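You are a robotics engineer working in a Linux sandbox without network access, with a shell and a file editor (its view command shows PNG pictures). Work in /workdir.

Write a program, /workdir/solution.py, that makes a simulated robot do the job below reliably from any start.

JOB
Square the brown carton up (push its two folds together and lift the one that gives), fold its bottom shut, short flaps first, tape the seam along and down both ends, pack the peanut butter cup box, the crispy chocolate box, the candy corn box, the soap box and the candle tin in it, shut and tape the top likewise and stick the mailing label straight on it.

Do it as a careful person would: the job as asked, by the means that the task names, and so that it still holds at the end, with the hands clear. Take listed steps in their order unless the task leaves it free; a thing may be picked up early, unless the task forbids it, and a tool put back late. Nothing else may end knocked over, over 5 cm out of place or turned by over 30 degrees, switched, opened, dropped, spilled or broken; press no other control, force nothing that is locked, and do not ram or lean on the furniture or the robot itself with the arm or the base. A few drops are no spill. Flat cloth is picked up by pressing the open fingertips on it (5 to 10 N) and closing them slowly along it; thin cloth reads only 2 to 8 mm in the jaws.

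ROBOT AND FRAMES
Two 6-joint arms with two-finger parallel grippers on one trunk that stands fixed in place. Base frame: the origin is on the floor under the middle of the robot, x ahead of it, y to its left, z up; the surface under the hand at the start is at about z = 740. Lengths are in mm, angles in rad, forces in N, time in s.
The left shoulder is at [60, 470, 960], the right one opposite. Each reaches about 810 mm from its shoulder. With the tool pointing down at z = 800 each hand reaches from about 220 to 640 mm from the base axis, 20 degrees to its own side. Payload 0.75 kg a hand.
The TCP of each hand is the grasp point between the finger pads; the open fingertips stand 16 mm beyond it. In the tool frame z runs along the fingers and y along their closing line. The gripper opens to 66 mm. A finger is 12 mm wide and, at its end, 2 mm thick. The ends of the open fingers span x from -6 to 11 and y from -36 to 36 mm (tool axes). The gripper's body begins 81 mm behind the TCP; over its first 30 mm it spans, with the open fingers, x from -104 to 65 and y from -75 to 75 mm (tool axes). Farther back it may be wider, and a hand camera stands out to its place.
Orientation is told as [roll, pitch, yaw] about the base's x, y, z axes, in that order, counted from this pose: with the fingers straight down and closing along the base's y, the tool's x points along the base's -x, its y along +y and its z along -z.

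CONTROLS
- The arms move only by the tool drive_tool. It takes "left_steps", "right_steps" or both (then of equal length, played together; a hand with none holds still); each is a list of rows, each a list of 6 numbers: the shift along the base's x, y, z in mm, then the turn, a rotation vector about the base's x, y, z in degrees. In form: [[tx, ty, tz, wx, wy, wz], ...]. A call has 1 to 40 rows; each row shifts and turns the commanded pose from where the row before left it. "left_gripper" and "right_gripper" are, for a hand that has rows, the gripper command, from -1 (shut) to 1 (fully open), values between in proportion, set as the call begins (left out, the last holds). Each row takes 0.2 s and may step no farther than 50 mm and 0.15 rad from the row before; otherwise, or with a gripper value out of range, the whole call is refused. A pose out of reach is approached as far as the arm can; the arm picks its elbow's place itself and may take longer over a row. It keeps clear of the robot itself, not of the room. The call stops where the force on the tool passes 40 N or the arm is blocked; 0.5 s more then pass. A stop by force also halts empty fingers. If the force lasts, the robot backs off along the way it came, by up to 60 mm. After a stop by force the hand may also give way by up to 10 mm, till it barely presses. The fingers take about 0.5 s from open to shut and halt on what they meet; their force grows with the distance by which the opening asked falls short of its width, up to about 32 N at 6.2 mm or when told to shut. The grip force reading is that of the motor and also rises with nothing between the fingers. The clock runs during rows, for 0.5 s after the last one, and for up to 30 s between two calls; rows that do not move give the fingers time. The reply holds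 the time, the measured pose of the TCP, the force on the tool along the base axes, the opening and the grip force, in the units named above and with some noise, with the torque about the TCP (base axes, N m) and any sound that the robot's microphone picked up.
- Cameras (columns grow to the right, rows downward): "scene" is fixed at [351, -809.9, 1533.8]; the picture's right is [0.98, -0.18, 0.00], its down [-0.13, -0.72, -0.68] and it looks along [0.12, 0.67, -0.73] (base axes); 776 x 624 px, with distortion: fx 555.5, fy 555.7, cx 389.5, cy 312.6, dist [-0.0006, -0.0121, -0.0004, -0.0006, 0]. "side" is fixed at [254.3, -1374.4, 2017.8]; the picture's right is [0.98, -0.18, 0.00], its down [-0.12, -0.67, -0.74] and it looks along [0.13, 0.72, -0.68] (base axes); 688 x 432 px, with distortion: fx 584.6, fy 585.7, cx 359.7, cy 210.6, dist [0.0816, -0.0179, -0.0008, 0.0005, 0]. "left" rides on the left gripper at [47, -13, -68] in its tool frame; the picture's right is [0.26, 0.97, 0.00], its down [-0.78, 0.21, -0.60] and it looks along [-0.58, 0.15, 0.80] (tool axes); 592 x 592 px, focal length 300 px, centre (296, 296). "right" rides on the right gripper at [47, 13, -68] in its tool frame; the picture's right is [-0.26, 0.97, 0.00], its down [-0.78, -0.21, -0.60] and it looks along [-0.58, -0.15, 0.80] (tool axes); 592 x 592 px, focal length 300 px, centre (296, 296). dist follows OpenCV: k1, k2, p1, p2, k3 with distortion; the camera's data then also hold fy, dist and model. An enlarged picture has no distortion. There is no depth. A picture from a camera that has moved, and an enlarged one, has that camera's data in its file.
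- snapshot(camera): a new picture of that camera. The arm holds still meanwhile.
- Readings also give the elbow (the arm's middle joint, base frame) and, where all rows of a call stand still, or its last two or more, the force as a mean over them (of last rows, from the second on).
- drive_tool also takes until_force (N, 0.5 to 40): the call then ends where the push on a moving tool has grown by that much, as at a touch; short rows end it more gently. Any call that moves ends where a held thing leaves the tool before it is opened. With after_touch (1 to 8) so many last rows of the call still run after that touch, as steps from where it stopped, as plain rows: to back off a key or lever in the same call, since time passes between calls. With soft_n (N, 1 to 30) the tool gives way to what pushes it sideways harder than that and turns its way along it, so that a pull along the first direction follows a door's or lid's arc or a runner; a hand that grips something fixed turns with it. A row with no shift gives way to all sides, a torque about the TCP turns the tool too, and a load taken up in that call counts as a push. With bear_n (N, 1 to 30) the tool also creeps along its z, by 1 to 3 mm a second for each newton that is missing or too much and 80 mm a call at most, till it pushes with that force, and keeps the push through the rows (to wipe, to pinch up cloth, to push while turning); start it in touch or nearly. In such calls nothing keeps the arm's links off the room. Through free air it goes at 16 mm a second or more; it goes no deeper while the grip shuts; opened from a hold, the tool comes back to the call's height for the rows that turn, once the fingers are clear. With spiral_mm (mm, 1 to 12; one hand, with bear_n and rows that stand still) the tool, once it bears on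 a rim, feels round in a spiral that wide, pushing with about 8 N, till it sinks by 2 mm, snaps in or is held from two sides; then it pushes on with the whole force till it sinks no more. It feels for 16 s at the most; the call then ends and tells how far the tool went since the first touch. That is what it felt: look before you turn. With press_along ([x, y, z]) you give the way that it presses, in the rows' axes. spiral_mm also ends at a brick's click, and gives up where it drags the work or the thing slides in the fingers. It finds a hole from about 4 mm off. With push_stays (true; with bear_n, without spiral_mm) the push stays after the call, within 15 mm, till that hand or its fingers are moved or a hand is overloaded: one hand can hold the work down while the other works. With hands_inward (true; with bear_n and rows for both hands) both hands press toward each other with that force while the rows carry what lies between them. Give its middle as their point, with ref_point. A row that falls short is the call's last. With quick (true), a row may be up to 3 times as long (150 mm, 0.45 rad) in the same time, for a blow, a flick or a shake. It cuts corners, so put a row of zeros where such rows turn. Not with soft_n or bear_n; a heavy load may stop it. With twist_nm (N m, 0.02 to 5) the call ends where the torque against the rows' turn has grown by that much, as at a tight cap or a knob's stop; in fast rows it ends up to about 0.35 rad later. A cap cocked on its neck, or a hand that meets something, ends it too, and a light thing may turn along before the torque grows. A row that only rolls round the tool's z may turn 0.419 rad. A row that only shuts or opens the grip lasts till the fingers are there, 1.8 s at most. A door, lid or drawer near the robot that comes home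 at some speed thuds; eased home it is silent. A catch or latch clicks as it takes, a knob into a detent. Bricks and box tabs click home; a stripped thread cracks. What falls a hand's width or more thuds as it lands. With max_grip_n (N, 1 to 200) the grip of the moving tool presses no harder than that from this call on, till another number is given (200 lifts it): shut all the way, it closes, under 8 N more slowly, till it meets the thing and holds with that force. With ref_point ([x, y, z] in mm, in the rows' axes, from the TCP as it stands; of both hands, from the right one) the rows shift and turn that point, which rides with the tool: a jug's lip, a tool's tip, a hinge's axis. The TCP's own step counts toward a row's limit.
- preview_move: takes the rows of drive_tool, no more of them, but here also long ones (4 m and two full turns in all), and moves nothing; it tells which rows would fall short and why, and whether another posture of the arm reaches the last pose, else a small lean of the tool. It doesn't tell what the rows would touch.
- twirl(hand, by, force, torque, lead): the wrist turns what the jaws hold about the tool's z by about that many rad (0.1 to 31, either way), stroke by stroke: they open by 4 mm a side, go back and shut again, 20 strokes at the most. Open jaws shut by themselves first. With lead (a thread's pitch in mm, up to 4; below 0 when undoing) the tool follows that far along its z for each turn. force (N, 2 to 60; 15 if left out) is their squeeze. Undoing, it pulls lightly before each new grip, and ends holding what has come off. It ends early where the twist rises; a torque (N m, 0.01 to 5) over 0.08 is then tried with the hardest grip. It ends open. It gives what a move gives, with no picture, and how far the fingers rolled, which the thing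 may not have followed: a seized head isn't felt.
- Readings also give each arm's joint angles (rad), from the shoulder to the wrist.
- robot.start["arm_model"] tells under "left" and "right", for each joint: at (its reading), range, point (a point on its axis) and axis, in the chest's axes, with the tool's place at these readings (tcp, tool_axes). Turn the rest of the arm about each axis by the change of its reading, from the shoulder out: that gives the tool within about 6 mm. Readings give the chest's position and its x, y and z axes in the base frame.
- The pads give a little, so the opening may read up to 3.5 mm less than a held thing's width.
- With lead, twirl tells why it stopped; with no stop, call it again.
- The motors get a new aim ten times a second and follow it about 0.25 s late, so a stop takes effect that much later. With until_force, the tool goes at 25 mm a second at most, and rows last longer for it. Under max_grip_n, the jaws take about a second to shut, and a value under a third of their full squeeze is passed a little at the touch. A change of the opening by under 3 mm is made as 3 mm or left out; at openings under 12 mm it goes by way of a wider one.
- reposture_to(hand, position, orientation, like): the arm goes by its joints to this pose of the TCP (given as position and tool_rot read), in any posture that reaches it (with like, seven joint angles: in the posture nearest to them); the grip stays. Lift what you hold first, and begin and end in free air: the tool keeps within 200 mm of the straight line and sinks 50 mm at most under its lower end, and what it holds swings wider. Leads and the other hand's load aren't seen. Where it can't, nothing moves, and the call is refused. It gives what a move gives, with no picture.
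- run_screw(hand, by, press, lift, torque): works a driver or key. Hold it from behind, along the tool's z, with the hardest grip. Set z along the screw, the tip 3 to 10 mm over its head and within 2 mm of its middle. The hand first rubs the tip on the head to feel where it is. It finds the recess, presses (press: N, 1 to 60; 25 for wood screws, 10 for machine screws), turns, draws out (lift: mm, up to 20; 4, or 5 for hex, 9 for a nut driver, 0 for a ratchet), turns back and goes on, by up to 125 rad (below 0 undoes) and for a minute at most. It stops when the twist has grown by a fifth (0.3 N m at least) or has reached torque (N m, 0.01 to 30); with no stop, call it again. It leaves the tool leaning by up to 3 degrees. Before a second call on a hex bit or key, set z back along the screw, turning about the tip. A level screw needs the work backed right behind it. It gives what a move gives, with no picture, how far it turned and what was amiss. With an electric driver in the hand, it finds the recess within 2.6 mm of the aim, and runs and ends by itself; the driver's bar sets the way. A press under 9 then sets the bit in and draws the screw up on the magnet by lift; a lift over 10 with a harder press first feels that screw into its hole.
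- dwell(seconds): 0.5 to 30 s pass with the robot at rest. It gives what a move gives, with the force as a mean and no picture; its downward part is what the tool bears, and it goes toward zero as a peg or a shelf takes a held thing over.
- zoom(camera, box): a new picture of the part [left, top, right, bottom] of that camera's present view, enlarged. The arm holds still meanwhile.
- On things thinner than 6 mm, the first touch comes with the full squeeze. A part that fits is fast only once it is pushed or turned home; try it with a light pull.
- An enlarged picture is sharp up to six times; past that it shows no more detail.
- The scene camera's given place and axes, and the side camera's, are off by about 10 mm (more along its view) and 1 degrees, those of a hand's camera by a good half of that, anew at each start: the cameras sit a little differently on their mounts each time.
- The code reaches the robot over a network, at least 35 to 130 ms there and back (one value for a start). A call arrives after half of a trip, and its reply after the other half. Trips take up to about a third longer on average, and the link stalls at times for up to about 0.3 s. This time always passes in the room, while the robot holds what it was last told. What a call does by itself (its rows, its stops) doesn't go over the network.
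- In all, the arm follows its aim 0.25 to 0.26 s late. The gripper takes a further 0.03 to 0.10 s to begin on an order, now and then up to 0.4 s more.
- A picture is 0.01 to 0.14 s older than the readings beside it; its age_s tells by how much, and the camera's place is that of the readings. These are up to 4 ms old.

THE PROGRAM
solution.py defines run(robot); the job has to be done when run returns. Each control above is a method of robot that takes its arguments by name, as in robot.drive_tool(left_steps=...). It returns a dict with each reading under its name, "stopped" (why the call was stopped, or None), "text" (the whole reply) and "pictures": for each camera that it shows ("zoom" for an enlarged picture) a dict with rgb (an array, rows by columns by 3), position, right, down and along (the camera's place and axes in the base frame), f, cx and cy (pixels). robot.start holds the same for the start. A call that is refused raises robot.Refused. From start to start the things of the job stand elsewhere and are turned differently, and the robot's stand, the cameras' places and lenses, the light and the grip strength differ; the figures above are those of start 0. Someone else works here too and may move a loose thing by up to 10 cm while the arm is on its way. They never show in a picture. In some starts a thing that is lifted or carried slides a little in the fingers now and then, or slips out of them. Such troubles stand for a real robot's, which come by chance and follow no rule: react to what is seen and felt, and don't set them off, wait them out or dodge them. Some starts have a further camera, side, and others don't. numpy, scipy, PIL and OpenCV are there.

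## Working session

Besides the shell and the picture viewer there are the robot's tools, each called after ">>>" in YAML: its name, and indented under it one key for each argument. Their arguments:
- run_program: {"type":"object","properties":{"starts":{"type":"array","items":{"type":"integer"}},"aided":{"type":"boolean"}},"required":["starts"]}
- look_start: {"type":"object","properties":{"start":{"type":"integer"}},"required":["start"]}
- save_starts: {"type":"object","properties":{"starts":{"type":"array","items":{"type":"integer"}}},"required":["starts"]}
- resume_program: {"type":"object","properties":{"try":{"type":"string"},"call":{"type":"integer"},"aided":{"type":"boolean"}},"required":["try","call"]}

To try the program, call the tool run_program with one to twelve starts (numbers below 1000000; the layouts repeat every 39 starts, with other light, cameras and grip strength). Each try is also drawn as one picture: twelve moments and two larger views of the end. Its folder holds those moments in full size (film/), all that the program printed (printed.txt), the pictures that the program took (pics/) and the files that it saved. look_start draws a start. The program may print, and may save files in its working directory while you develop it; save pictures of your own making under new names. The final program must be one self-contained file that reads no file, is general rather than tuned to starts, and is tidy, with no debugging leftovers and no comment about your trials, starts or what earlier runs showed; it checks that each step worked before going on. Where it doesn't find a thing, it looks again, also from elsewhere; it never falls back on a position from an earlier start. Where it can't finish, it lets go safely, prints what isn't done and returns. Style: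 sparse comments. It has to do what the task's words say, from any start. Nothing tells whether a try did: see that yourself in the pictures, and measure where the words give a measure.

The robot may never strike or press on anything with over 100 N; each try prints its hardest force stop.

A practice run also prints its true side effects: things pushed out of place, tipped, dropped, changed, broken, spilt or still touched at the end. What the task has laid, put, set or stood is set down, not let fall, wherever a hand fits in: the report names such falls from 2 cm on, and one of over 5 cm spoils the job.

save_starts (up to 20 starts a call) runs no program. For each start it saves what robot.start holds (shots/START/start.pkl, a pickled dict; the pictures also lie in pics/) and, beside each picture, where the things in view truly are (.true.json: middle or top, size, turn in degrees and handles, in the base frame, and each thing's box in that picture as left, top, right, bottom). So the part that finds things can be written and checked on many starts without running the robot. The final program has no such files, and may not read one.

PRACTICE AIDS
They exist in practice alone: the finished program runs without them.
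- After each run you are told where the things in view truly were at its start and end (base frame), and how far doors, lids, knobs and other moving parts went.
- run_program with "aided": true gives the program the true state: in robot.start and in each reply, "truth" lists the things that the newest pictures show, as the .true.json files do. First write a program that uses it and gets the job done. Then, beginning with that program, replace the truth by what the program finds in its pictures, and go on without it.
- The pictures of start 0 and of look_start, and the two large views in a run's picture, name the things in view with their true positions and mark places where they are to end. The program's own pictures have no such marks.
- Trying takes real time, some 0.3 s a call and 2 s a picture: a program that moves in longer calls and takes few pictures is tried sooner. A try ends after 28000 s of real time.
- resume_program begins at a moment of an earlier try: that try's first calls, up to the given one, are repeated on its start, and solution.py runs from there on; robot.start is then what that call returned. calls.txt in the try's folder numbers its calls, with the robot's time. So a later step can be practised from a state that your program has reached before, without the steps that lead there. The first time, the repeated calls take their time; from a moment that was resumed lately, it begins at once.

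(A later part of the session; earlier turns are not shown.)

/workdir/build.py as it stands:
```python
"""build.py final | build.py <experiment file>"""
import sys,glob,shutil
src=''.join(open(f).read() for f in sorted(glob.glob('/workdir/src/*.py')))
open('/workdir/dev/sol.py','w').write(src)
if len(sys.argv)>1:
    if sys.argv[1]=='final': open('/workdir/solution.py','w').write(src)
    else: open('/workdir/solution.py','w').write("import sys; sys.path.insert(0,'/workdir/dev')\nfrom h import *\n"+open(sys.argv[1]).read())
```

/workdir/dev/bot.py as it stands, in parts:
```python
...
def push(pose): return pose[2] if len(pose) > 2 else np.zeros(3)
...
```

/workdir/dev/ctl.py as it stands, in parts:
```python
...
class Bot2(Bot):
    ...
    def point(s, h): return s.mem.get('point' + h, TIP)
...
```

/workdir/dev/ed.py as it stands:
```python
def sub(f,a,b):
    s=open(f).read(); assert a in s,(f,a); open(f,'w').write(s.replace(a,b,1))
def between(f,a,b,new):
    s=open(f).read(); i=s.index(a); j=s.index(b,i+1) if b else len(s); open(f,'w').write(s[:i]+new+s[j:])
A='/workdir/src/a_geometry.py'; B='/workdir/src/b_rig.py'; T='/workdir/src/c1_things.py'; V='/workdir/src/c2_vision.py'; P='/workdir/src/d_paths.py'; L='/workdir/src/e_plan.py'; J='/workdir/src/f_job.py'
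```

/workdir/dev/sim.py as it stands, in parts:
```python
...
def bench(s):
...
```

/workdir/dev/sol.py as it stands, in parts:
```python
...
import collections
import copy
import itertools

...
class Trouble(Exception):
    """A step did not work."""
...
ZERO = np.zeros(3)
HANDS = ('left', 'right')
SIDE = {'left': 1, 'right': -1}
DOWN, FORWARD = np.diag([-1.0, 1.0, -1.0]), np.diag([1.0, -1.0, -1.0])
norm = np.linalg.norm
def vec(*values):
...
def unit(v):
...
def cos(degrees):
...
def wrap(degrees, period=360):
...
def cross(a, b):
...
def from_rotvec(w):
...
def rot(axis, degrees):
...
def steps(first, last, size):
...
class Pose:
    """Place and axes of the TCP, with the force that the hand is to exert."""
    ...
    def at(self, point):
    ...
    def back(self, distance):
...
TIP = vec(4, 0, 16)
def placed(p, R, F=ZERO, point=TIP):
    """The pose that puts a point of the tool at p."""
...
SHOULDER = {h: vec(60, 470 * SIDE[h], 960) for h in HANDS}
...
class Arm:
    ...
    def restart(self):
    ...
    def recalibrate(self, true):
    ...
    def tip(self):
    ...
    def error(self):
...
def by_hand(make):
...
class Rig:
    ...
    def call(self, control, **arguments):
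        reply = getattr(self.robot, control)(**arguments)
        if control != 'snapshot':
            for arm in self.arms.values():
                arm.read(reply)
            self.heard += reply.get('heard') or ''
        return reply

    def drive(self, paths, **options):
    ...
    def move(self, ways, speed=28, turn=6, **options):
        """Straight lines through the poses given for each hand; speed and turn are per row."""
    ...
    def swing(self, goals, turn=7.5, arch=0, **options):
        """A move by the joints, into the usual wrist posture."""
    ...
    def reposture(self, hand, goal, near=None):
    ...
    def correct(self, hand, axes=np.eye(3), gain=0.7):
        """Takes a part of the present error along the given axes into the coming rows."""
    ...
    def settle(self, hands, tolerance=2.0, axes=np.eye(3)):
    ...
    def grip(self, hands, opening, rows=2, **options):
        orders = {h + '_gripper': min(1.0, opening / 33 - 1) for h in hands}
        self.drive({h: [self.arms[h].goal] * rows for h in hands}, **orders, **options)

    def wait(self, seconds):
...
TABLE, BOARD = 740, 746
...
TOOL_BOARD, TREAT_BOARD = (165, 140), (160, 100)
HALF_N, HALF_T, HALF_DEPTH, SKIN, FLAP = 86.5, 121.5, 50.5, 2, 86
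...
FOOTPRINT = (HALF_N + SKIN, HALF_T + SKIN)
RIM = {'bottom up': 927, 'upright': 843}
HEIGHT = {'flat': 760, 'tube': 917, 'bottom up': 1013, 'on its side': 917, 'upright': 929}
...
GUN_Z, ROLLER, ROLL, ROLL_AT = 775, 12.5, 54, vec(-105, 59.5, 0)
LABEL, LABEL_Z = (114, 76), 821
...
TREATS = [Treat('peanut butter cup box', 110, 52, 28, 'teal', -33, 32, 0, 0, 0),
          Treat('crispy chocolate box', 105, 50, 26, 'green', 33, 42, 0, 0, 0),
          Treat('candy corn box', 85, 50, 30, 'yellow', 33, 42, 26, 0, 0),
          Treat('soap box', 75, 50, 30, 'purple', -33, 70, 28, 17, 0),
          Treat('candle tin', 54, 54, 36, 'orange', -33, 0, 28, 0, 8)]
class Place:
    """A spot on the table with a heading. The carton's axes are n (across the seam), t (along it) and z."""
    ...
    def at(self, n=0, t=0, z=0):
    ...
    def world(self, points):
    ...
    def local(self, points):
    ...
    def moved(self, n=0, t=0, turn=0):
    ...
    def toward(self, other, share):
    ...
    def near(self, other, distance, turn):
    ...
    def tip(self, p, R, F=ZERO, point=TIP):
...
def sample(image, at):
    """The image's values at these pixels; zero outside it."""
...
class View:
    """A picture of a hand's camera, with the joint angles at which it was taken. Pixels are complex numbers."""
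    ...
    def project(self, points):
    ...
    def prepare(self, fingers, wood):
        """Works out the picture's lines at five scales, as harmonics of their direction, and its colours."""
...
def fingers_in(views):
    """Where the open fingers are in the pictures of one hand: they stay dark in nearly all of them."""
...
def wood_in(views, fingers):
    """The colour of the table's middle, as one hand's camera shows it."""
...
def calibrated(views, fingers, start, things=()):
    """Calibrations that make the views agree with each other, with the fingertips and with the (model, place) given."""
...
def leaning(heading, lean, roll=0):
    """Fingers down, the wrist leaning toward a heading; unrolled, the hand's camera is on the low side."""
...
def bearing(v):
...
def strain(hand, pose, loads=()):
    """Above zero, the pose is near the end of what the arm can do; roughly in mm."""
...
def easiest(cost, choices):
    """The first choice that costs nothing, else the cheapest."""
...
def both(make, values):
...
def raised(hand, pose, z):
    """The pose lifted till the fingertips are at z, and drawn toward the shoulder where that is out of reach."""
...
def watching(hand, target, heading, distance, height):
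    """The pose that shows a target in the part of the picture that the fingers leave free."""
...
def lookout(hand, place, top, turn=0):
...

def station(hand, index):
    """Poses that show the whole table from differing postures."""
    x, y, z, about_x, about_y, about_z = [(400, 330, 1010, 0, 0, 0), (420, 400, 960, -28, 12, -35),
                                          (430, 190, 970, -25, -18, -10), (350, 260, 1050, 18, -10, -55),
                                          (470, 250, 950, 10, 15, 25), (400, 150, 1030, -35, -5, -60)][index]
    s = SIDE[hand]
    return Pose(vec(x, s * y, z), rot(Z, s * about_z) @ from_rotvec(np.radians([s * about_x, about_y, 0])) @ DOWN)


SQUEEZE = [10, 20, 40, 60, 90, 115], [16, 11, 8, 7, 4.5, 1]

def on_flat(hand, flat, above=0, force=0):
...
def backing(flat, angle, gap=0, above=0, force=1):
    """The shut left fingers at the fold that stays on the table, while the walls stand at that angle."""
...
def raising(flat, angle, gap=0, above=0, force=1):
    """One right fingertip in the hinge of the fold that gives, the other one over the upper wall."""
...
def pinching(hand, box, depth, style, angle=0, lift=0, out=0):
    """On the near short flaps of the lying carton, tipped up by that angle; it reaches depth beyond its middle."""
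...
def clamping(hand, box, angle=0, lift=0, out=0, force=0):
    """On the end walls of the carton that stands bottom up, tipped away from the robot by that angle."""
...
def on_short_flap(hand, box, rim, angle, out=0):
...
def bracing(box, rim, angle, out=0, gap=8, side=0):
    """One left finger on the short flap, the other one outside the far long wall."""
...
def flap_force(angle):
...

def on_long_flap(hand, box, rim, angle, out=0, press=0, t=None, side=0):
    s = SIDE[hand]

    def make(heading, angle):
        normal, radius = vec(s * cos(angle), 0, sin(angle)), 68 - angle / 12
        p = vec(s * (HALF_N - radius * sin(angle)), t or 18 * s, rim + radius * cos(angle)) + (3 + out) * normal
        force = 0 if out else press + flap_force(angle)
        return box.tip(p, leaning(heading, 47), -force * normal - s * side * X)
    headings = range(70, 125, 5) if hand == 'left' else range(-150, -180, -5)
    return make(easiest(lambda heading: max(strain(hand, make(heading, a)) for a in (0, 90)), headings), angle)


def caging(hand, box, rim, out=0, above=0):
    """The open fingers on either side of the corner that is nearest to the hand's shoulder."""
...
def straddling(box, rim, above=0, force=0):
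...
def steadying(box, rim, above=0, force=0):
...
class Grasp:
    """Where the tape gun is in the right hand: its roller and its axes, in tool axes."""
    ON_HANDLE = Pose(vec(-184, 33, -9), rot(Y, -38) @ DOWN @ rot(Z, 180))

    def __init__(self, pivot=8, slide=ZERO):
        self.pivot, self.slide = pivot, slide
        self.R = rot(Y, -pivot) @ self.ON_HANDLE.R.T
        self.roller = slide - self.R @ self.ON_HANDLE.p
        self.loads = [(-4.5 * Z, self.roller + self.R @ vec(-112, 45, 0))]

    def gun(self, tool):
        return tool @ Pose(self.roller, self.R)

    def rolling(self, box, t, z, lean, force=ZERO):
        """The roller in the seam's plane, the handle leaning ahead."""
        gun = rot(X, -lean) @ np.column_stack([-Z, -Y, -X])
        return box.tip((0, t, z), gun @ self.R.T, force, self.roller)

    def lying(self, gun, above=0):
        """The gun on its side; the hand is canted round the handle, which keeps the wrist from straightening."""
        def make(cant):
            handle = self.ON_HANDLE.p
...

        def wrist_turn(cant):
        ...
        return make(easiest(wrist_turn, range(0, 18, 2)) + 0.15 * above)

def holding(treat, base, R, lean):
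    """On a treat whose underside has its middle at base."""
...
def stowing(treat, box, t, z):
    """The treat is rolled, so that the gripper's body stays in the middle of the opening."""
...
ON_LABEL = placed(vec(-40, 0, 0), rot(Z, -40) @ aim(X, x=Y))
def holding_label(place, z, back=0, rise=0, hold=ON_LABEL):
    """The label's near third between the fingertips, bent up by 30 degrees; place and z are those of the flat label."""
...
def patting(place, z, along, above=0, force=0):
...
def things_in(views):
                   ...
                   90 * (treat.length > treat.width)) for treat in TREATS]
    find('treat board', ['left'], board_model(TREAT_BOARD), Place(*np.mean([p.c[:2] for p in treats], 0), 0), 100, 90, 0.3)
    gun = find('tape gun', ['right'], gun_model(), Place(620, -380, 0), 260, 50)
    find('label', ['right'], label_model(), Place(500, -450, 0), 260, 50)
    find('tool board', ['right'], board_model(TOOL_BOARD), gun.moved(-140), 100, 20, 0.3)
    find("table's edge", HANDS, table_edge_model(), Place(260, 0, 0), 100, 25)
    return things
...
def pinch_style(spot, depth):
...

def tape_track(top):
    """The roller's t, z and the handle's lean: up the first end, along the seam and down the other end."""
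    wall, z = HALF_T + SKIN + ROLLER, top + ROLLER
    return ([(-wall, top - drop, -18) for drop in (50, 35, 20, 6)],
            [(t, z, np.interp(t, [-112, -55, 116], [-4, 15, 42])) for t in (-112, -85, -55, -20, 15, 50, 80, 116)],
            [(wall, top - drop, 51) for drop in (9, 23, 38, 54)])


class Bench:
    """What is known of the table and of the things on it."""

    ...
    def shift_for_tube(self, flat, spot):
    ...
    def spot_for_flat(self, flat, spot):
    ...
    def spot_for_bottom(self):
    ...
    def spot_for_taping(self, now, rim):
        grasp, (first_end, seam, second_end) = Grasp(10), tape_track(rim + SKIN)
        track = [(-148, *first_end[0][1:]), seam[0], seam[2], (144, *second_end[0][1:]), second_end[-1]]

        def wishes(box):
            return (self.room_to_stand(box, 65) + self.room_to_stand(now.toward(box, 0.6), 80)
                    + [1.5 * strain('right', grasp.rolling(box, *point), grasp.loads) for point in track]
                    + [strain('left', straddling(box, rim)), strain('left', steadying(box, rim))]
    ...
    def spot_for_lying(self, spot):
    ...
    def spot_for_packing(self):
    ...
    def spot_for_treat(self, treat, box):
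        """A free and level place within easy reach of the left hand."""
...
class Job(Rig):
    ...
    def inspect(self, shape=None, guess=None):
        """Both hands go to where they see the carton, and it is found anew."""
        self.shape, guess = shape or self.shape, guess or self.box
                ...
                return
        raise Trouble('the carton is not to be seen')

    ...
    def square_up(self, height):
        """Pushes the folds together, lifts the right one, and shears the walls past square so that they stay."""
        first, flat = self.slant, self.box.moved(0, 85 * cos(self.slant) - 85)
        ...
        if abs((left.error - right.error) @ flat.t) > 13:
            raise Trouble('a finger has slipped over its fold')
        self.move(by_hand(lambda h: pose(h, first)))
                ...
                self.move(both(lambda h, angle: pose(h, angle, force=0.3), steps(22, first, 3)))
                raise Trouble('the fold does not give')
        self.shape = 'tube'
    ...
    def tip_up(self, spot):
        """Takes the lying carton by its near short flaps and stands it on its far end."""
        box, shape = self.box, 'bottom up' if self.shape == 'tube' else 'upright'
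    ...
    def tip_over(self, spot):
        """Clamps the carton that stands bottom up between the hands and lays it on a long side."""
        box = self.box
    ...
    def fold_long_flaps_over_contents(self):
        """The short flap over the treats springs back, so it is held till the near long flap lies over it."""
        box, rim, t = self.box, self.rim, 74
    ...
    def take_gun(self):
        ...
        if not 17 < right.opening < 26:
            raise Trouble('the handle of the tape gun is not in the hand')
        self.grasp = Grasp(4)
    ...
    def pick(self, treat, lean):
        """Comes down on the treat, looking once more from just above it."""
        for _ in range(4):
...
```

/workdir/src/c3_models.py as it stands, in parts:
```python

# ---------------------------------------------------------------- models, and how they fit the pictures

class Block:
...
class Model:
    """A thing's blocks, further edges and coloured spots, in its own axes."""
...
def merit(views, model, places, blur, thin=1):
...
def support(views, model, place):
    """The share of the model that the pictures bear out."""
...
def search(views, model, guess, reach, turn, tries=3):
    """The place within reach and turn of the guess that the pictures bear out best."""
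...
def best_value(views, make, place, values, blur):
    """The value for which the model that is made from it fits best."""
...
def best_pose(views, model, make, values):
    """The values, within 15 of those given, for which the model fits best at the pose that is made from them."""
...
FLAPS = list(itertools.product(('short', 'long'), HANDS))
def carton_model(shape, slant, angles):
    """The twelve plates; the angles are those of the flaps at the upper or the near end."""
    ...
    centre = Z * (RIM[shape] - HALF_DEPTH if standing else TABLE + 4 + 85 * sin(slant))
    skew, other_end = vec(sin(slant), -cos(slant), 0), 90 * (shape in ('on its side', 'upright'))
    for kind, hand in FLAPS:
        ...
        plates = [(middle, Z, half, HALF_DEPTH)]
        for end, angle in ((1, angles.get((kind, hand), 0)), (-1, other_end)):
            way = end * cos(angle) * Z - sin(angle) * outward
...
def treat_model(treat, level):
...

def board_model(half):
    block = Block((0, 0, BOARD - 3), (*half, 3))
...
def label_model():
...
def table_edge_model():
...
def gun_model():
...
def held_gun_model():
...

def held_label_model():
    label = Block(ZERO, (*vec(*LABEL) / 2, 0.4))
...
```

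```bash
cd /workdir && cp -r src /workdir/src_aided_bak && cat > src/e2_finding.py <<'E'


# ---------------------------------------------------------------- finding things

Carton = collections.namedtuple('Carton', 'place shape slant angles')
SHAPES = ['flat', 'tube', 'bottom up', 'on its side', 'upright']


def flap_angles(short, long):
    return {flap: short if flap[0] == 'short' else long for flap in FLAPS}


def found(views, model, guess, reach, turn, name, least=0.36):
    place = search(views, model, guess, reach, turn)
    if support(views, model, place) < least:
        raise Trouble(f'the {name} is not to be seen')
    return place


def things_in(views):
    """The model and the place of each thing on the table."""
    things = {}

    def find(name, hands, model, guess, reach, turn, least=0.36):
        shown = [view for view in views if view.hand in hands]
        things[name] = model, found(shown, model, guess, reach, turn, name, least)
        return things[name][1]
    find('carton', HANDS, carton_model('flat', 2, flap_angles(0, 0)), Place(480, 0, 0), 220, 42, 0.26)
    treats = [find(treat.name, ['left'], treat_model(treat, BOARD), Place(520, 400, 0), 330, treat_turn(treat))
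              for treat in TREATS]
    find('treat board', ['left'], board_model(TREAT_BOARD), Place(*np.mean([p.c[:2] for p in treats], 0), 0), 100, 90, 0.3)
    gun = find('tape gun', ['right'], gun_model(), Place(620, -380, 0), 260, 50)
    find('label', ['right'], label_model(), Place(500, -450, 0), 260, 50)
    find('tool board', ['right'], board_model(TOOL_BOARD), gun.moved(-140), 100, 20, 0.3)
    return things


def fitted_carton(views, guess, reach, turn, kinds):
    """The carton near the guess that fits best, and the share of it that the pictures bear out."""
    place, shape, slant, angles = guess.place, guess.shape, guess.slant, dict(guess.angles)
    place = search(views, carton_model(shape, slant, angles), place, reach, turn)
    slants = {'flat': [2, 4, 6], 'tube': slant + np.arange(-10, 11, 2.5)}.get(shape, [88, 90, 92])
    for blur, step in ((2.5, 3), (1, 1.5)):
        for flap in [flap for flap in FLAPS if flap[0] in kinds]:
            angles[flap] = best_value(views, lambda angle: carton_model(shape, slant, {**angles, flap: angle}), place,
                                      steps(-3, 102, step), blur)
        models = {s: carton_model(shape, s, angles) for s in slants}
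        fits = {s: search(views, model, place, 12, 3) for s, model in models.items()}
        slant = max(fits, key=lambda s: merit(views, models[s], fits[s].values, 1)[0])
        place = fits[slant]
    return Carton(place, shape, slant, angles), support(views, models[slant], place)


def carton_in(views, expected, before, kinds):
    """The carton as expected or, failing that, in another shape that it can have come to; kinds are the flaps to measure."""
    carton, share = fitted_carton(views, expected, 50, 16, kinds)
    if share < 0.3:
        others = [expected, before]
        if before.shape in ('flat', 'tube'):
            others += [Carton(expected.place, 'tube' if slant > 8 else 'flat', slant, flap_angles(0, 0))
                       for slant in (4, 18, 36, 54, 72)]
        carton, share = max((fitted_carton(views, other, 150, 45, kinds * (other.shape in RIM)) for other in others),
                            key=lambda fit: fit[1])
    return carton if share > 0.25 else None


def grasp_in(views, tool):
    def grasp(turn, x, z):
        return Grasp(0.6 * turn, vec(x, 0, z))
    values, share = best_pose(views, held_gun_model(), lambda *values: grasp(*values).gun(tool), vec(14, 5, 4))
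    if share < 0.3:
        raise Trouble('the tape gun does not sit in the hand as it should')
    return grasp(*values)


def hold_in(views, tool):
    """The tool's pose in the axes of the label that it holds."""
    def label(x, y, turn, droop=0):
        bent = placed(vec(-30, 0, 0), rot(Y, 0.8 * droop), point=-30 * X)
        return tool @ ON_LABEL.reverse @ Pose(vec(x, y, 0), rot(Z, turn)) @ bent
    values, share = best_pose(views, held_label_model(), label, vec(6, 5, 0, 14))
    if share < 0.35:
        raise Trouble('the label is not in the hand')
    return label(*values[:3]).reverse @ tool


def bare_spots(views, box, top):
    """How many spots along the seam and down its two ends show no tape."""
    spots = [(Z, t, top) for t in range(-110, 111, 20)]
    spots += [(s * Y, s * (HALF_T + SKIN), top - drop) for s in (1, -1) for drop in (12, 30, 48)]

    def redness(view, outward, t, z):
        points = box.world(vec([[-10, t, z], [0, t, z], [10, t, z]]))
        facing = unit(view.eye.p - points[0, 1]) @ box.R @ outward > 0.25
        return facing * np.median(sample(view.tints, view.project(points) / 2)[..., 0])
    return sum(max(redness(view, *spot) for view in views) < 0.24 for spot in spots)
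E
cat > src/f_job.py <<'E'


# ---------------------------------------------------------------- the job

class Job(Rig):
    def __init__(self, robot):
        super().__init__(robot)
        self.carton = self.expected = Carton(None, 'flat', 2, flap_angles(0, 0))
        self.bench = self.spot = self.gun_home = self.grasp = self.held = self.fingers = self.wood = None
        self.attempt, self.kinds, self.finished = 0, (), set()

    # ------------------------------------------------------------ looking and moving about

    @property
    def box(self):
        return self.carton.place

    @property
    def rim(self):
        return RIM[self.carton.shape]

    def snapshot(self, hand):
        return View(self.arms[hand], self.call('snapshot', camera=hand)['pictures'][hand])

    def look(self, hands=HANDS):
        return [self.snapshot(h).prepare(self.fingers[h], self.wood[h]) for h in hands]

    def clear_height(self):
        return max(850, *(HEIGHT[carton.shape] + (-5 if min(carton.angles.values()) > 40 else 25)
                          for carton in (self.carton, self.expected)))

    def approach(self, poses, **options):
        self.swing({h: raised(h, pose, self.clear_height()) for h, pose in poses.items()}, **options)
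        self.move(poses, speed=22)
        self.settle(poses)

    def rise(self, hands=HANDS):
        for h in hands:
            self.arms[h].trim = ZERO
        self.move({h: raised(h, self.arms[h].goal, self.clear_height()) for h in hands})

    def withdraw(self, hand):
        free = Pose(self.arms[hand].goal.p + 12 * Z, self.arms[hand].goal.R)
        self.move({hand: [free, free.back(50)]}, speed=15)
        self.swing({hand: raised(hand, station(hand, 0), self.clear_height())})

    def expect(self, **changes):
        self.expected = self.carton._replace(**changes)

    def expect_flaps(self, kind, left, right):
        self.expect(angles={**self.carton.angles, (kind, 'left'): left, (kind, 'right'): right})
        self.kinds = (kind,)

    def inspect(self):
        """Both hands go to where they see the carton, and it is found anew."""
        self.rise()
        views, top = [], max(HEIGHT[self.carton.shape], HEIGHT[self.expected.shape])
        for turn in (0, 22, -18):
            self.swing(by_hand(lambda h: lookout(h, self.expected.place, top, turn)), left_gripper=1, right_gripper=1)
            views += self.look()
            carton = carton_in(views, self.expected, self.carton, self.kinds)
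            if carton:
                self.carton, self.expected, self.kinds = carton, carton, ()
                return views
        raise Trouble('the carton is not to be seen')

    def seek(self, hand, name, model, place, turn, z, heading):
        """Looks for a thing that may have been moved, from up to three sides."""
        views = []
        for side in (0, 35, -35):
            self.swing({hand: watching(hand, place.at(z=z), heading + side, 110, z + 245)}, **{hand + '_gripper': 1})
            views += self.look([hand])
            with contextlib.suppress(Trouble):
                return found(views, model, place, 130, turn, name, 0.5)
        return found(views, model, place, 260, turn, name)

    def survey(self):
        """Calibrates the arms by their own pictures, and finds all things."""
        views = []
        for h in HANDS:
            self.reposture(h, station(h, 0))
        for index in range(len(STATIONS)):
            self.swing(by_hand(lambda h: station(h, index, self.attempt)), left_gripper=1, right_gripper=1)
            views += [self.snapshot(h) for h in HANDS]
        own = by_hand(lambda h: [view for view in views if view.hand == h])
        self.fingers = by_hand(lambda h: fingers_in(own[h]))
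        true = calibrated(views, self.fingers, by_hand(Calibration))
        self.wood = by_hand(lambda h: wood_in(own[h], self.fingers[h]))
        things = things_in([view.prepare(self.fingers[view.hand], self.wood[view.hand]) for view in views])
        for h, calibration in calibrated(views, self.fingers, true, things.values()).items():
            self.arms[h].recalibrate(calibration)
        places = {name: search(views, model, place, 8, 2, 1) for name, (model, place) in things.items()}
        self.bench = Bench(found(views, table_edge_model(), Place(260, 0, 0), 100, 25, "table's edge", 0.3),
                           [(places['tool board'], TOOL_BOARD), (places['treat board'], TREAT_BOARD)],
                           places['tape gun'], places['label'], {treat: places[treat.name] for treat in TREATS})
        self.carton = self.expected = self.carton._replace(place=places['carton'])
        self.gun_home, self.spot = self.bench.gun, self.bench.spot_for_bottom()
        self.inspect()

    # ------------------------------------------------------------ squaring and turning

    def slide_flat(self, spot):
        flat = self.box
        self.approach(by_hand(lambda h: on_flat(h, flat, 14)))
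        self.expect(place=spot)
        self.move(by_hand(lambda h: on_flat(h, flat, 0, 6)), speed=6)
        self.move(both(lambda h, s: on_flat(h, flat.toward(spot, s), 0, 6), (0.5, 1)), speed=6, turn=1.5)
        self.move(by_hand(lambda h: on_flat(h, spot, 20)), speed=10)
        self.inspect()

    def square_up(self):
        """Pushes the folds together, lifts the right one, and shears the walls past square so that they stay."""
        for _ in range(2 * (self.carton.shape == 'flat')):
            spot = self.bench.spot_for_flat(self.box, self.spot)
            if not spot.near(self.box, 5, 2):
                self.slide_flat(spot)
        first, lying = self.carton.slant, self.carton.shape == 'flat'
        flat, height = self.box.moved(0, 85 * cos(first) - 85), (0, -1.5, 1.5, -3, 0)[self.attempt] if lying else -4
        shift = self.bench.shift_for_tube(flat, self.spot) * (first < 60)
        left, right = self.arms.values()

        def pose(h, angle, gap=0, above=0, force=1):
            place = flat.moved(0, -np.interp(angle, [max(first, 28), max(first, 76) + 1], [0, shift]))
            if h == 'left':
                return backing(place, angle, gap, above, force)
            return raising(place, angle, gap, above + height, force)
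        self.approach(by_hand(lambda h: pose(h, first, 9, 14, 0)), left_gripper=-1, right_gripper=1)
        self.move(by_hand(lambda h: pose(h, first, 6, 0, 0)), speed=4)
        self.settle(HANDS * lying, 1.2)
        self.move(by_hand(lambda h: pose(h, first, force=0.3)), speed=3)
        if abs((left.error - right.error) @ flat.t) > 13:
            raise Trouble('a finger has slipped over its fold')
        self.move(by_hand(lambda h: pose(h, first)))
        if lying:
            before = (left.error - right.error) @ flat.t
            self.move(both(pose, steps(first, 22, 2)))
            if not -4.5 < (left.error - right.error) @ flat.t - before < 12:
                self.move(both(lambda h, angle: pose(h, angle, force=0.3), steps(22, first, 3)))
                raise Trouble('the fold does not give')
        self.expect(place=flat.moved(0, 70 - shift), shape='tube', slant=92)
        self.move(both(pose, steps(max(first, 22), 90, 3)))
        self.move({'left': [pose('left', 90, *way, 0) for way in ((25, 10), (90, 90), (150, 190))]})
        self.move({'right': [pose('right', angle) for angle in steps(90, 137, 4)]})
        self.wait(8)
        self.move({'right': [pose('right', angle, force=angle / 50 - 1.8) for angle in steps(135, 105, 6)]
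                   + [pose('right', 100, 10, 50, 0)]})
        self.inspect()

    def bear(self, loads):
        for arm in self.arms.values():
            arm.loads = loads

    def tip_up(self):
        """Takes the lying carton by its near short flaps and stands it on its far end."""
        box, spot, tube = self.box, self.spot, self.carton.shape == 'tube'
        depth = HALF_DEPTH + (FLAP if tube else SKIN)
        style = pinch_style(spot, depth)
        self.approach(by_hand(lambda h: pinching(h, box, depth, style, out=62)))
        self.move(both(lambda h, out: pinching(h, box, depth, style, out=out), (16, 0)), speed=12, turn=4)
        self.grip(HANDS, 0, 4, max_grip_n=200)
        self.expect(place=spot, shape='bottom up' if tube else 'upright')
        self.bear([(-Z, TIP)])
        self.move(both(lambda h, angle: pinching(h, box.toward(spot, angle / 90), depth, style, angle, 18),
                       steps(0, 90, 6)), speed=14, turn=4)
        self.bear([])
        self.move(by_hand(lambda h: pinching(h, spot, depth, style, 90, -1)), speed=4)
        self.grip(HANDS, 66, 3)
        top = HEIGHT[self.expected.shape]
        self.move(by_hand(lambda h: raised(h, pinching(h, spot, depth, style, 90, out=25), top - 15)))
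        self.inspect()

    def twist(self, spot, distance, turn):
        """Turns the standing carton on the table, by two of its corners, till it is that near the spot."""
        for _ in range(3):
            box, rim = self.box, self.rim
            if box.near(spot, distance, turn):
                return
            self.approach(by_hand(lambda h: caging(h, box, rim, 22, 10)))
            self.expect(place=spot)
            self.move(by_hand(lambda h: caging(h, box, rim)), speed=8)
            self.move(both(lambda h, share: caging(h, box.toward(spot, share), rim), steps(0, 1, 0.1)[1:]), speed=10, turn=3)
            self.move(by_hand(lambda h: caging(h, spot, rim, 25, 10)), speed=12)
            self.inspect()

    def tip_over(self):
        """Clamps the carton that stands bottom up between the hands and lays it on a long side."""
        self.twist(self.bench.spot_for_bottom(), 25, 12)
        self.spot = self.bench.spot_for_packing()
        box, spot = self.box, self.bench.spot_for_lying(self.spot)
        self.approach(by_hand(lambda h: clamping(h, box, out=25)), left_gripper=0.33, right_gripper=0.33)
        self.move(both(lambda h, push: clamping(h, box, out=push[0], force=push[1]), [(3, 0), (0, 6)]), speed=6)
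        self.expect(place=spot, shape='on its side', slant=92, angles=flap_angles(0, 0))
        self.bear([(-Z, TIP)])
        self.move(both(lambda h, angle: clamping(h, box.toward(spot, angle / 90), angle, 18, force=6), steps(0, 90, 6)),
                  speed=10, turn=4)
        self.bear([])
        self.move(by_hand(lambda h: clamping(h, spot, 90, force=6)), speed=4)
        self.move(both(lambda h, out: clamping(h, spot, 90, out / 3, out), (3, 30)), speed=8)
        self.inspect()

    # ------------------------------------------------------------ folding

    def fold_short_flaps(self):
        """A flap stays down only when it has been bent well past level for a while; over the treats it cannot be."""
        self.twist(self.spot, 40, 20)
        box, rim = self.box, self.rim
        first = by_hand(lambda h: min(self.carton.angles['short', h], 85))
        depths = {'left': 100 if self.carton.shape == 'upright' else 150, 'right': 150}

        def pose(h, share, out=0):
            return on_short_flap(h, box, rim, first[h] + (depths[h] - first[h]) * share, out)
        self.approach(by_hand(lambda h: pose(h, 0, 22)))
        self.expect_flaps('short', *(0.61 * depths[h] for h in HANDS))
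        self.move(both(pose, steps(0, 1, 0.05)), speed=10)
        self.wait(10)
        self.move(by_hand(lambda h: [on_short_flap(h, box, rim, depths[h] * share, 6) for share in steps(1, 0.55, 0.1)]))
        self.inspect()

    def fold_long_flaps(self):
        box, rim = self.box, self.rim
        first = by_hand(lambda h: min(self.carton.angles['long', h], 60))
        self.approach(by_hand(lambda h: on_long_flap(h, box, rim, first[h], 28)), left_gripper=-1, right_gripper=-1)
        self.expect_flaps('long', 53, 53)
        self.move(both(lambda h, s: on_long_flap(h, box, rim, first[h] + (90 - first[h]) * s), steps(0, 1, 0.08)), speed=10)
        self.hold_long_flaps(0)

    def fold_long_flaps_over_contents(self):
        """The short flap over the treats springs back, so it is held till the near long flap lies over it."""
        box, rim, t = self.box, self.rim, 74

        def long(h, angle, **how):
            return on_long_flap(h, box, rim, angle, t=t, **how)

        def balance(angle):
            return flap_force(angle) * cos(angle)
        short, first = self.carton.angles['short', 'left'], by_hand(lambda h: min(self.carton.angles['long', h], 60))
        self.expect_flaps('long', 53, 53)
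        self.expected.angles['short', 'left'] = 90
        if first['right'] < 42:
            self.approach({'left': bracing(box, rim, short, 22), 'right': long('right', first['right'], out=28)},
                          left_gripper=1, right_gripper=-1)
            self.move({'left': [bracing(box, rim, angle) for angle in steps(short, 97, 8)] + [bracing(box, rim, 97, gap=1)]},
                      speed=8)
            angles = steps(first['right'], 90, 5)
            self.move({'left': [bracing(box, rim, 97, gap=1, side=balance(angle)) for angle in angles],
                       'right': [long('right', angle) for angle in angles]}, speed=8)
            free = bracing(box, rim, 88, 4)
            self.move({'left': [free, free + 90 * box.t + 35 * Z], 'right': long('right', 90, press=4)}, speed=15)
            self.rise(['left'])
        else:
            self.approach({'right': long('right', first['right'], out=28)}, right_gripper=-1)
            self.move({'right': [long('right', angle, press=angle / 22) for angle in steps(first['right'], 90, 5)]}, speed=8)
        self.approach({'left': long('left', first['left'], out=28)}, left_gripper=-1)
        angles = steps(first['left'], 90, 5)
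        self.move({'left': [long('left', angle) for angle in angles],
                   'right': [long('right', 90, press=4, side=0.6 * balance(angle)) for angle in angles]}, speed=8)
        self.hold_long_flaps(t)

    def hold_long_flaps(self, t):
        box, rim = self.box, self.rim
        self.move(by_hand(lambda h: on_long_flap(h, box, rim, 90, press=2, t=t)))
        self.wait(10)
        self.move(both(lambda h, angle: on_long_flap(h, box, rim, angle, 6, t=t), steps(90, 40, 10)))
        self.inspect()

    # ------------------------------------------------------------ taping

    def take_gun(self):
        right, plain, model = self.arms['right'], Grasp(0), gun_model()
        self.swing({'right': plain.lying(self.bench.gun, 150)})
        self.bench.gun = found(self.look(['right']), model, self.bench.gun, 130, 45, 'tape gun')
        for _ in range(3):
            gun = self.bench.gun
            self.move({'right': plain.lying(gun, 60)})
            self.settle(['right'])
            self.bench.gun = found(self.look(['right']), model, gun, 130, 45, 'tape gun')
            if self.bench.gun.near(gun, 8, 4):
                break
        gun = self.bench.gun
        self.move({'right': plain.lying(gun, 40)}, speed=12)
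        self.move({'right': plain.lying(gun)}, speed=7)
        self.settle(['right'])
        self.grip(['right'], 0, 5, max_grip_n=200)
        if not 17 < right.opening < 26:
            raise Trouble('the handle of the tape gun is not in the hand')
        self.grasp = Grasp(4)
        right.loads = self.grasp.loads
        self.move({'right': [plain.lying(gun, above) for above in (25, 60, 100, 150)]}, speed=10)

    def return_gun(self):
        right, grasp, home, top = self.arms['right'], self.grasp, self.gun_home, self.rim + SKIN
        t, z = self.box.local(right.goal.at(grasp.roller))[1:]
        if right.point is not TIP:
            way = [(t + 12 * np.sign(t), z + 18, np.interp(t, [-136, 136], [-10, 35]))]
            self.move({'right': grasp.rolling(self.box, *way[0])}, speed=6)
            self.withdraw('left')
            way += [(t + 20, top + 40, 25), (0, top + 50, 20), (-110, top + 50, 10)] * (t > -110)
            self.move({'right': [grasp.rolling(self.box, *point) for point in way]}, speed=20, turn=4)
        self.swing({'right': grasp.lying(home, 170)}, 4, 40)
        self.move({'right': [grasp.lying(home, above) for above in (110, 70, 35)]}, speed=15)
        self.settle(['right'])
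        self.move({'right': grasp.lying(home)}, speed=5)
        right.loads, right.point, self.grasp, self.bench.gun = [], TIP, None, home
        self.move({'right': right.goal})
        self.grip(['right'], 66, 4)
        self.move({'right': [grasp.lying(home, above) for above in (30, 70, 120)]}, speed=15)

    def roll(self, points, force=ZERO, steer=()):
        """Rolls the gun through the points, and then corrects its course across the seam and along the axes given."""
        self.move({'right': [self.grasp.rolling(self.box, *point, force) for point in points]}, speed=5, turn=1.6)
        self.correct('right', [self.box.n, *steer], 0.5)

    def lay(self, track, inward, force, steer=()):
        """The tape rips off the roll every 20 mm; where that is not heard, the gun goes a little farther and presses harder."""
        ahead = vec(*cross(X, inward)[1:], 0)
        for *point, rips in track:
            for nudge in range(3):
                self.roll([point + 3 * nudge * ahead], (force + 1.3 * nudge) * inward, steer)
                if self.heard.split('snap')[-1].count('rip') >= rips:
                    break

    def face_wall(self, point, side):
        t, z, lean = point[:3]
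        self.move({'right': self.grasp.rolling(self.box, t + 11 * side, z, lean)}, speed=10, turn=3)
        self.settle(['right'], 3)

    def run_tape(self):
        box, rim, right = self.box, self.rim, self.arms['right']
        top = rim + SKIN
        first_end, seam, second_end = tape_track(top)
        self.swing({'right': self.grasp.rolling(box, -175, max(top - 30, 875), 0),
                    'left': watching('left', box.at(0, -130, top), box.yaw + 75, 290, top + 190)}, 4, 40)
        views = self.look()
        self.grasp = grasp_in(views, views[1].tool)
        right.point, right.loads = self.grasp.roller, self.grasp.loads
        self.approach({'left': straddling(box, rim, 56)})
        self.move({'left': straddling(box, rim, 0, 8)}, speed=7)
        self.expect_flaps('long', 90, 90)

        t, z, lean = first_end[0][:3]
        self.face_wall(first_end[0], -1)
        self.roll([(t - 3, z, lean)], steer=[Z])
        self.heard = ''
        self.lay(first_end, Y, 5.3, [Z])
        z = seam[0][1]
        self.roll([(-139, top - 6, -18), (-139, z + 10, -10), (-114, z + 9, -4)], steer=[box.t])
        right.trim, self.heard = right.trim * (1, 1, 0), ''
        self.lay(seam[:3], -Z, 7)
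        if 'rip' not in self.heard:
            raise Trouble('no tape comes off the roll')
        self.withdraw('left')
        self.lay(seam[3:], -Z, 7)
        self.roll([(116, z + 8, 42), (148, z + 8, 42)])

        t, z, lean = second_end[0][:3]
        self.face_wall(second_end[0], 1)
        self.approach({'left': steadying(box, rim, 14)})
        self.move({'left': steadying(box, rim, 0, 8)}, speed=6)
        self.roll([(t + 3, z, lean)], steer=[Z])
        self.heard = ''
        self.lay(second_end[:1], -Y, 5.3)
        self.roll([(t + 4, z, lean)])
        self.lay(second_end[1:], -Y, 5.3)
        self.heard, z = '', right.goal.at(right.point)[2]
        for lean in (37, 33, 29):
            if 'snap' not in self.heard:
                self.roll([(t, z, lean)], -5 * Y)

    def tape(self):
        self.twist(self.bench.spot_for_taping(self.box, self.rim), 16, 8)
        self.take_gun()
        self.run_tape()
        cut = 'snap' in self.heard
        self.return_gun()
        views, top = self.inspect(), self.rim + SKIN
        self.swing(by_hand(lambda h: facing_end(h, self.box, top)))
        if bare_spots(views + self.look(), self.box, top) > (self.attempt > 1) or not cut:
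            raise Trouble('the tape does not cover the seam and both ends, or is not cut')
        self.carton.angles.update(flap_angles(92, 90))
        self.finished.add(self.carton.shape)

    # ------------------------------------------------------------ packing

    def pick(self, treat, lean):
        """Comes down on the treat, looking once more from just above it."""
        left, treats = self.arms['left'], self.bench.treats
        for _ in range(4):
            place, level = treats[treat], self.bench.level(treats[treat])
            yaw = grasp_heading(treat, place)
            pose = holding(treat, place.at(z=level), rot(Z, 120 + wrap(yaw - 120, 180) if lean == treat.lean else yaw), lean)
            if norm((left.goal.p - pose.p)[:2]) > 20:
                self.move({'left': raised('left', left.goal, 860)})
                self.swing({'left': raised('left', pose, 860)})
            self.move({'left': pose + 42 * Z})
            self.settle(['left'])
            treats[treat] = found(self.look(['left']), treat_model(treat, level), place, 130, treat_turn(treat), treat.name)
            if norm(treats[treat].c - place.c) < 3 and abs(wrap(treats[treat].yaw - place.yaw, 180)) < 5:
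                break
        self.move({'left': pose}, speed=8)
        if left.error[2] < -7:
            raise Trouble(f'a finger has landed on the {treat.name}')
        self.grip(['left'], 0, 3, max_grip_n=18)
        self.held = treat
        self.check_held()
        self.move({'left': pose + 55 * Z}, speed=12)
        self.check_held()

    def check_held(self):
        if not -5 < self.arms['left'].opening - self.held.width < 3:
            raise Trouble(f'the {self.held.name} is not in the hand')

    def put_down(self, lean):
        """Sets the treat that is held down on a free spot near the left shoulder."""
        treat, spot = self.held, self.bench.spot_for_treat(self.held, self.box)
        R = self.arms['left'].goal.R @ leaning(0, lean).T if lean == treat.lean else spot.R
        pose = holding(treat, spot.at(z=self.bench.level(spot)), rot(Z, spot.yaw + 180 * (R[:, 0] @ spot.n < 0)), lean)
        self.move({'left': [raised('left', pose + 55 * Z, self.arms['left'].tip[2]), pose + 12 * Z]}, speed=18)
        self.settle(['left'])
        self.move({'left': pose + -Z}, speed=4)
        self.held, self.bench.treats[treat] = None, spot
        self.grip(['left'], 66, 3)
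        self.move({'left': pose + 70 * Z})

    def pack(self, treat):
        place = self.bench.treats[treat]
        place = self.seek('left', treat.name, treat_model(treat, self.bench.level(place)), place, treat_turn(treat), 765,
                          bearing(SHOULDER['left'] - place.at()))
        self.bench.treats[treat], R = place, rot(Z, grasp_heading(treat, place))
        lean = easiest(lambda lean: strain('left', holding(treat, place.at(z=BOARD), R, lean)) - 8, range(0, 50, 4))
        if lean:
            self.pick(treat, lean + 4.5)
            self.put_down(lean + 4.5)
        self.pick(treat, treat.lean)
        box, floor, entry = self.box, TABLE + 7.5 + treat.base, 42 + treat.offset
        self.move({'left': raised('left', self.arms['left'].goal, 975)})
        self.swing({'left': stowing(treat, box, entry, 942)})
        self.settle(['left'])
        self.check_held()
        self.move({'left': stowing(treat, box, entry if treat.offset else treat.t, floor + 40)}, speed=20)
        self.move({'left': stowing(treat, box, treat.t - 8, floor + 8)}, speed=10)
        self.settle(['left'])
        self.move({'left': stowing(treat, box, treat.t, floor - 1)}, speed=4)
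        self.check_held()
        self.held = None
        self.grip(['left'], treat.width + 9, 3)
        self.move({'left': stowing(treat, box, treat.t, floor + 25)}, speed=8)
        self.move({'left': stowing(treat, box, entry if treat.offset else treat.t, floor + 60)}, left_gripper=1)
        views = self.look(['left'])
        self.move({'left': stowing(treat, box, entry, 938)})
        found(views, treat_model(treat, floor), box.moved(treat.n, treat.t, 90), 30, treat_turn(treat) / 3, treat.name, 0.25)
        del self.bench.treats[treat]
        self.finished.add(treat)
        self.inspect()

    # ------------------------------------------------------------ labelling

    def label(self):
        top, spot, label = self.rim + SKIN, self.box.moved(-40, 0, 90), self.bench.label
        label = self.bench.label = self.seek('right', 'label', label_model(), label, 40, LABEL_Z, label.yaw + 180)
        self.approach({'right': holding_label(label, LABEL_Z, 35)}, right_gripper=0.55)
        self.move({'right': holding_label(label, LABEL_Z, 0, -2)}, speed=8)
        self.settle(['right'], 1.5)
        self.grip(['right'], 0, 4, max_grip_n=200)
        self.move({'right': [holding_label(label, LABEL_Z, *way) for way in ((-5, 20), (-14, 55), (-14, 115))]}, speed=10)
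        self.swing({'right': holding_label(spot, top, -24, 95), 'left': patting(spot, top, 90, 110)})
        self.move({'right': holding_label(spot, top, -24, 66)})
        self.settle(['right'], 1.5)
        views = self.look()
        hold = hold_in(views, views[1].tool)

        def laying(*ways):
            return {'right': [holding_label(spot, top, *way, hold) for way in ways]}
        self.move(laying((-24, 66)))
        self.settle(['right'], 1.5)
        self.move(laying((-24, 55), (-12, 35), (-4, 18), (0, 2)), speed=5)
        self.move({'left': patting(spot, top, 38, 15)}, left_gripper=0.3)
        self.pat(spot, 38)
        self.pat(spot, 0)
        self.grip(['right'], 16)
        self.move(laying((30, 0), (60, 10)), speed=6)
        self.move(laying((110, 90)))
        self.pat(spot, -38)
        stuck = found(self.inspect(), stuck_label_model(top), spot, 40, 30, 'label on the carton')
        print(f'The label is {abs(wrap(stuck.yaw - self.box.yaw, 90)):.1f} degrees off straight.')
        self.finished.add('label')

    def pat(self, spot, along):
        top = self.rim + SKIN
        self.move({'left': [raised('left', self.arms['left'].goal, top + 20), patting(spot, top, along, 20)]}, speed=12)
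        self.move({'left': patting(spot, top, along, 0, 6)}, speed=7)

    # ------------------------------------------------------------ the steps

    def let_go(self):
        """Puts down what the hands hold, and takes them clear of the carton."""
        left, right = self.arms.values()
        if self.grasp and right.opening > 17:
            self.return_gun()
        if self.held and abs(left.opening - self.held.width) < 5:
            self.rise(['left'])
            self.put_down(self.held.lean)
        if self.held:
            self.bench.treats[self.held] = Place(*left.tip[:2], 0)
        self.grasp = self.held = None
        for arm in self.arms.values():
            arm.loads, arm.point, arm.trim = [], TIP, ZERO
        self.shift(by_hand(lambda h: ZERO))
        self.grip(HANDS, 66, 3)
        self.move(by_hand(lambda h: self.arms[h].goal.back(25) + 10 * Z), speed=8)
        self.rise()

    def goals(self):
        """What is to be done, in its order; whether it is done; and the action that does it."""
        stage, angles = SHAPES.index(self.carton.shape), self.carton.angles

        def folded(shape, kind, left, right):
            bent = angles[kind, 'left'] > left and angles[kind, 'right'] > right
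            return stage > SHAPES.index(shape) or self.carton.shape == shape and bent
        return [('find the things', self.bench is not None, self.survey),
                ('square the carton up', self.carton.slant > 80, self.square_up),
                ('stand it bottom up', stage >= 2, self.tip_up),
                ("fold the bottom's short flaps", folded('bottom up', 'short', 87, 87), self.fold_short_flaps),
                ("fold the bottom's long flaps", folded('bottom up', 'long', 42, 42), self.fold_long_flaps),
                ('tape the bottom', 'bottom up' in self.finished, self.tape),
                ('lay the carton on its side', stage >= 3, self.tip_over),
                ('stand it upright', stage == 4, self.tip_up),
                *[(f'pack the {treat.name}', treat in self.finished, functools.partial(self.pack, treat)) for treat in TREATS],
                ("fold the top's short flaps", folded('upright', 'short', 40, 87), self.fold_short_flaps),
                ("fold the top's long flaps", folded('upright', 'long', 42, 42), self.fold_long_flaps_over_contents),
                ('tape the top', 'upright' in self.finished, self.tape),
                ('stick the label on', 'label' in self.finished, self.label)]

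    def work_on(self, name, action):
        try:
            action()
        except Trouble as trouble:
            print(f'Trying to {name}: {trouble}')
            for _ in range(3):
                with contextlib.suppress(Trouble):
                    self.let_go()
                    if self.bench:
                        self.inspect()
                    return

    def work(self):
        tries = collections.Counter()
        while left := [(name, action) for name, done, action in self.goals() if not done]:
            name, action = left[0]
            if tries[name] == 5:
                return [name for name, _ in left]
            self.attempt = tries[name]
            tries[name] += 1
            self.work_on(name, action)


def run(robot):
    undone = Job(robot).work()
    print('Not done: ' + ', '.join(undone) + '.' if undone else 'The job is done.')
E
cat > /tmp/e.py <<'E'
from ed import *
M='/workdir/src/c3_models.py'
sub(A,'import copy\n','import contextlib\nimport copy\nimport functools\n')
sub(B,'''        reply = getattr(self.robot, control)(**arguments)
''','''        try:
            reply = getattr(self.robot, control)(**arguments)
        except self.robot.Refused as refusal:
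            for arm in self.arms.values():
                arm.restart()
            raise Trouble(str(refusal))
''')
sub(M,'angles.get((kind, hand), 0)','angles[kind, hand]')
sub(M,'''def board_model''','''def treat_turn(treat):
    """How far to either side a search has to turn it."""
    return 90 * (treat.length > treat.width)


def board_model''')
between(M,'def held_label_model',None,'''def stuck_label_model(z):
    label = Block((0, 0, z), (*vec(*LABEL) / 2, 0.4))
    return Model([label], white=label.top(0.9))
''')
sub('/workdir/src/e2_finding.py','held_label_model()','stuck_label_model(0)')
between(P,'def station','SQUEEZE =','''def facing_end(hand, box, top):
    """The pose that shows the end wall on this hand's side."""
    target = box.at(0, HALF_T * SIDE[hand], top - 15)
    return watching(hand, target, box.yaw + (70 if hand == 'left' else -140), 190, top + 135)


STATIONS = [(400, 330, 1010, 0, 0, 0), (380, 510, 1020, 5, -5, 12), (420, 400, 960, -28, 12, -35),
            (430, 190, 970, -25, -18, -10), (350, 260, 1050, 18, -10, -55), (470, 250, 950, 10, 15, 25),
            (400, 150, 1030, -35, -5, -60)]


def station(hand, index, round=0):
    """Poses that show the whole table from differing postures; they are others in each round."""
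    x, y, z, about_x, about_y, about_z = STATIONS[index] + round * vec(0, 15, 12, 3, -4, 0) * (-1) ** (index + round)
    s = SIDE[hand]
    return Pose(vec(x, s * y, z), rot(Z, s * about_z) @ from_rotvec(np.radians([s * about_x, about_y, 0])) @ DOWN)


''')
sub(P,'press=0, t=None, side=0','press=0, t=0, side=0'); sub(P,'t or 18 * s, rim','t, rim')
sub(P,'''def holding(treat''','''def grasp_heading(treat, place):
    """The direction along the treat that points to the left shoulder."""
    inward = bearing(SHOULDER['left'] - place.at())
    return inward + wrap(place.yaw - inward, 180) * (treat.length > treat.width)


def holding(treat''')
between(L,'def tape_track','class Bench','''def tape_track(top):
    """Up the first end, along the seam and down the other end: the roller's t and z, the handle's lean, the rips heard."""
    wall, z = HALF_T + SKIN + ROLLER, top + ROLLER
    return ([(-wall, top - 70 + 20 * rips, -18, rips) for rips in (1, 2, 3)],
            [(t, z, np.interp(t, [-112, -55, 116], [-4, 15, 42]), (t + 132) // 20)
             for t in (-112, -85, -55, -20, 15, 50, 80, 116)],
            [(wall, top + 8 - 20 * rips, 51, rips) for rips in (1, 2, 3)])


''')
sub(L,"track = [(-148, *first_end[0][1:]), seam[0], seam[2], (144, *second_end[0][1:]), second_end[-1]]","track = [(-148, *first_end[0][1:]), seam[0], seam[2], (144, *second_end[0][1:]), second_end[-1]]")
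sub(L,"grasp.rolling(box, *point), grasp.loads)","grasp.rolling(box, *point[:3]), grasp.loads)")
E
./py /tmp/e.py; python3 build.py; cat dev/lay.py; grep -n "edge" runs/100_start0/log.txt | head -2
```

```text
import sys; sys.path.insert(0,'/workdir/dev')
import json,numpy as np,cv2
from kin import *
def things(s):
    th={}
    for c in ['scene','left','right','side']:
        try: d=json.load(open(f'/workdir/shots/{s}/pics/000_{c}.true.json'))
        except: continue
        for t in d['things']: th[t['name']]=t
    return th
def rect(c,w,h,yaw):
    R=Rz(np.radians(yaw))[:2,:2]; return np.array([c[:2]+R@vec(a*w/2,b*h/2) for a,b in((1,1),(-1,1),(-1,-1),(1,-1))])
def layout(s):
    th=things(s);L={}
    c=th['brown carton'];L['yaw']=c['yaw']+90;R=Rz(np.radians(L['yaw']));L['c']=vec(*c['centre'])+R@vec(0,-85,0)
    l=th['mailing label'];L['tyaw']=l['yaw']+90;Rt=Rz(np.radians(L['tyaw']));L['label']=vec(*l['centre'])
    L['roller']=L['label']+Rt@vec(135,93,-46)
    L['treats']=[th[n] for n in('peanut butter cup box','crispy chocolate box','candy corn box','soap box','candle tin')]
    t=th['candle tin'];L['byaw']=t['yaw'];L['board']=vec(*t['centre'])+Rz(np.radians(t['yaw']))@vec(-9.5,128,0)
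    return L
if __name__=='__main__':
    ims=[]
    for s in range(39):
        L=layout(s);im=np.full((150,270,3),255,np.uint8);P=lambda p:np.array([(680-np.asarray(p)[...,1])/5,(860-np.asarray(p)[...,0])/5]).T.astype(np.int32)
        Rt=Rz(np.radians(L['tyaw']))
        cv2.fillPoly(im,[P(rect(L['label']+Rt@vec(-5,74,0),330,280,L['tyaw']))],(200,200,200))
        cv2.fillPoly(im,[P(rect(L['board'],200,320,L['byaw']))],(200,230,230))
        cv2.polylines(im,[P(rect(L['c'],274,410,L['yaw']))],1,(0,80,160))
        cv2.polylines(im,[P(rect(L['c'],101,410,L['yaw']))],1,(0,80,160))
        roll=L['roller']+Rt@vec(-109,58,0)
        cv2.circle(im,tuple(P(roll)),11,(0,128,255),-1);cv2.line(im,tuple(P(L['roller']+Rt@vec(-167,33,0))),tuple(P(L['roller']+Rt@vec(-294,33,0))),0,4)
        cv2.fillPoly(im,[P(rect(L['label']+Rt@vec(26,0,0),118,120,L['tyaw']))],(90,90,90))
        for t in L['treats']: cv2.fillPoly(im,[P(rect(vec(*t['centre']),*t['size'][:2],t['yaw']))],(0,160,0))
        for y in(470,-470): cv2.circle(im,tuple(P(vec(60,y))),118,(255,150,150),1)
        cv2.putText(im,str(s),(2,12),0,0.45,(0,0,255));ims.append(im)
        R=Rz(np.radians(L['yaw']));fr=L['c']+R@vec(0,-205,0);fl=L['c']+R@vec(0,205,0)
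        dt=min(-cv2.pointPolygonTest(rect(vec(*t['centre']),*t['size'][:2],t['yaw']).astype(np.float32),tuple(fl[:2]),True) for t in L['treats'])
        db=-cv2.pointPolygonTest(rect(L['board'],200,320,L['byaw']).astype(np.float32),tuple(fl[:2]),True)
        dk=-cv2.pointPolygonTest(rect(L['label']+Rt@vec(-5,74,0),330,280,L['tyaw']).astype(np.float32),tuple(fr[:2]),True)
        print(s,'roll %.0f tb %.0f treat %.0f brd %.0f;'%(np.linalg.norm((fr-roll)[:2])-54,dk,dt,db),end=' ')
    ims+=[ims[0]*0]*3
    cv2.imwrite('/workdir/v/a.png',np.vstack([np.hstack(ims[i:i+7]) for i in range(0,42,7)]))
```

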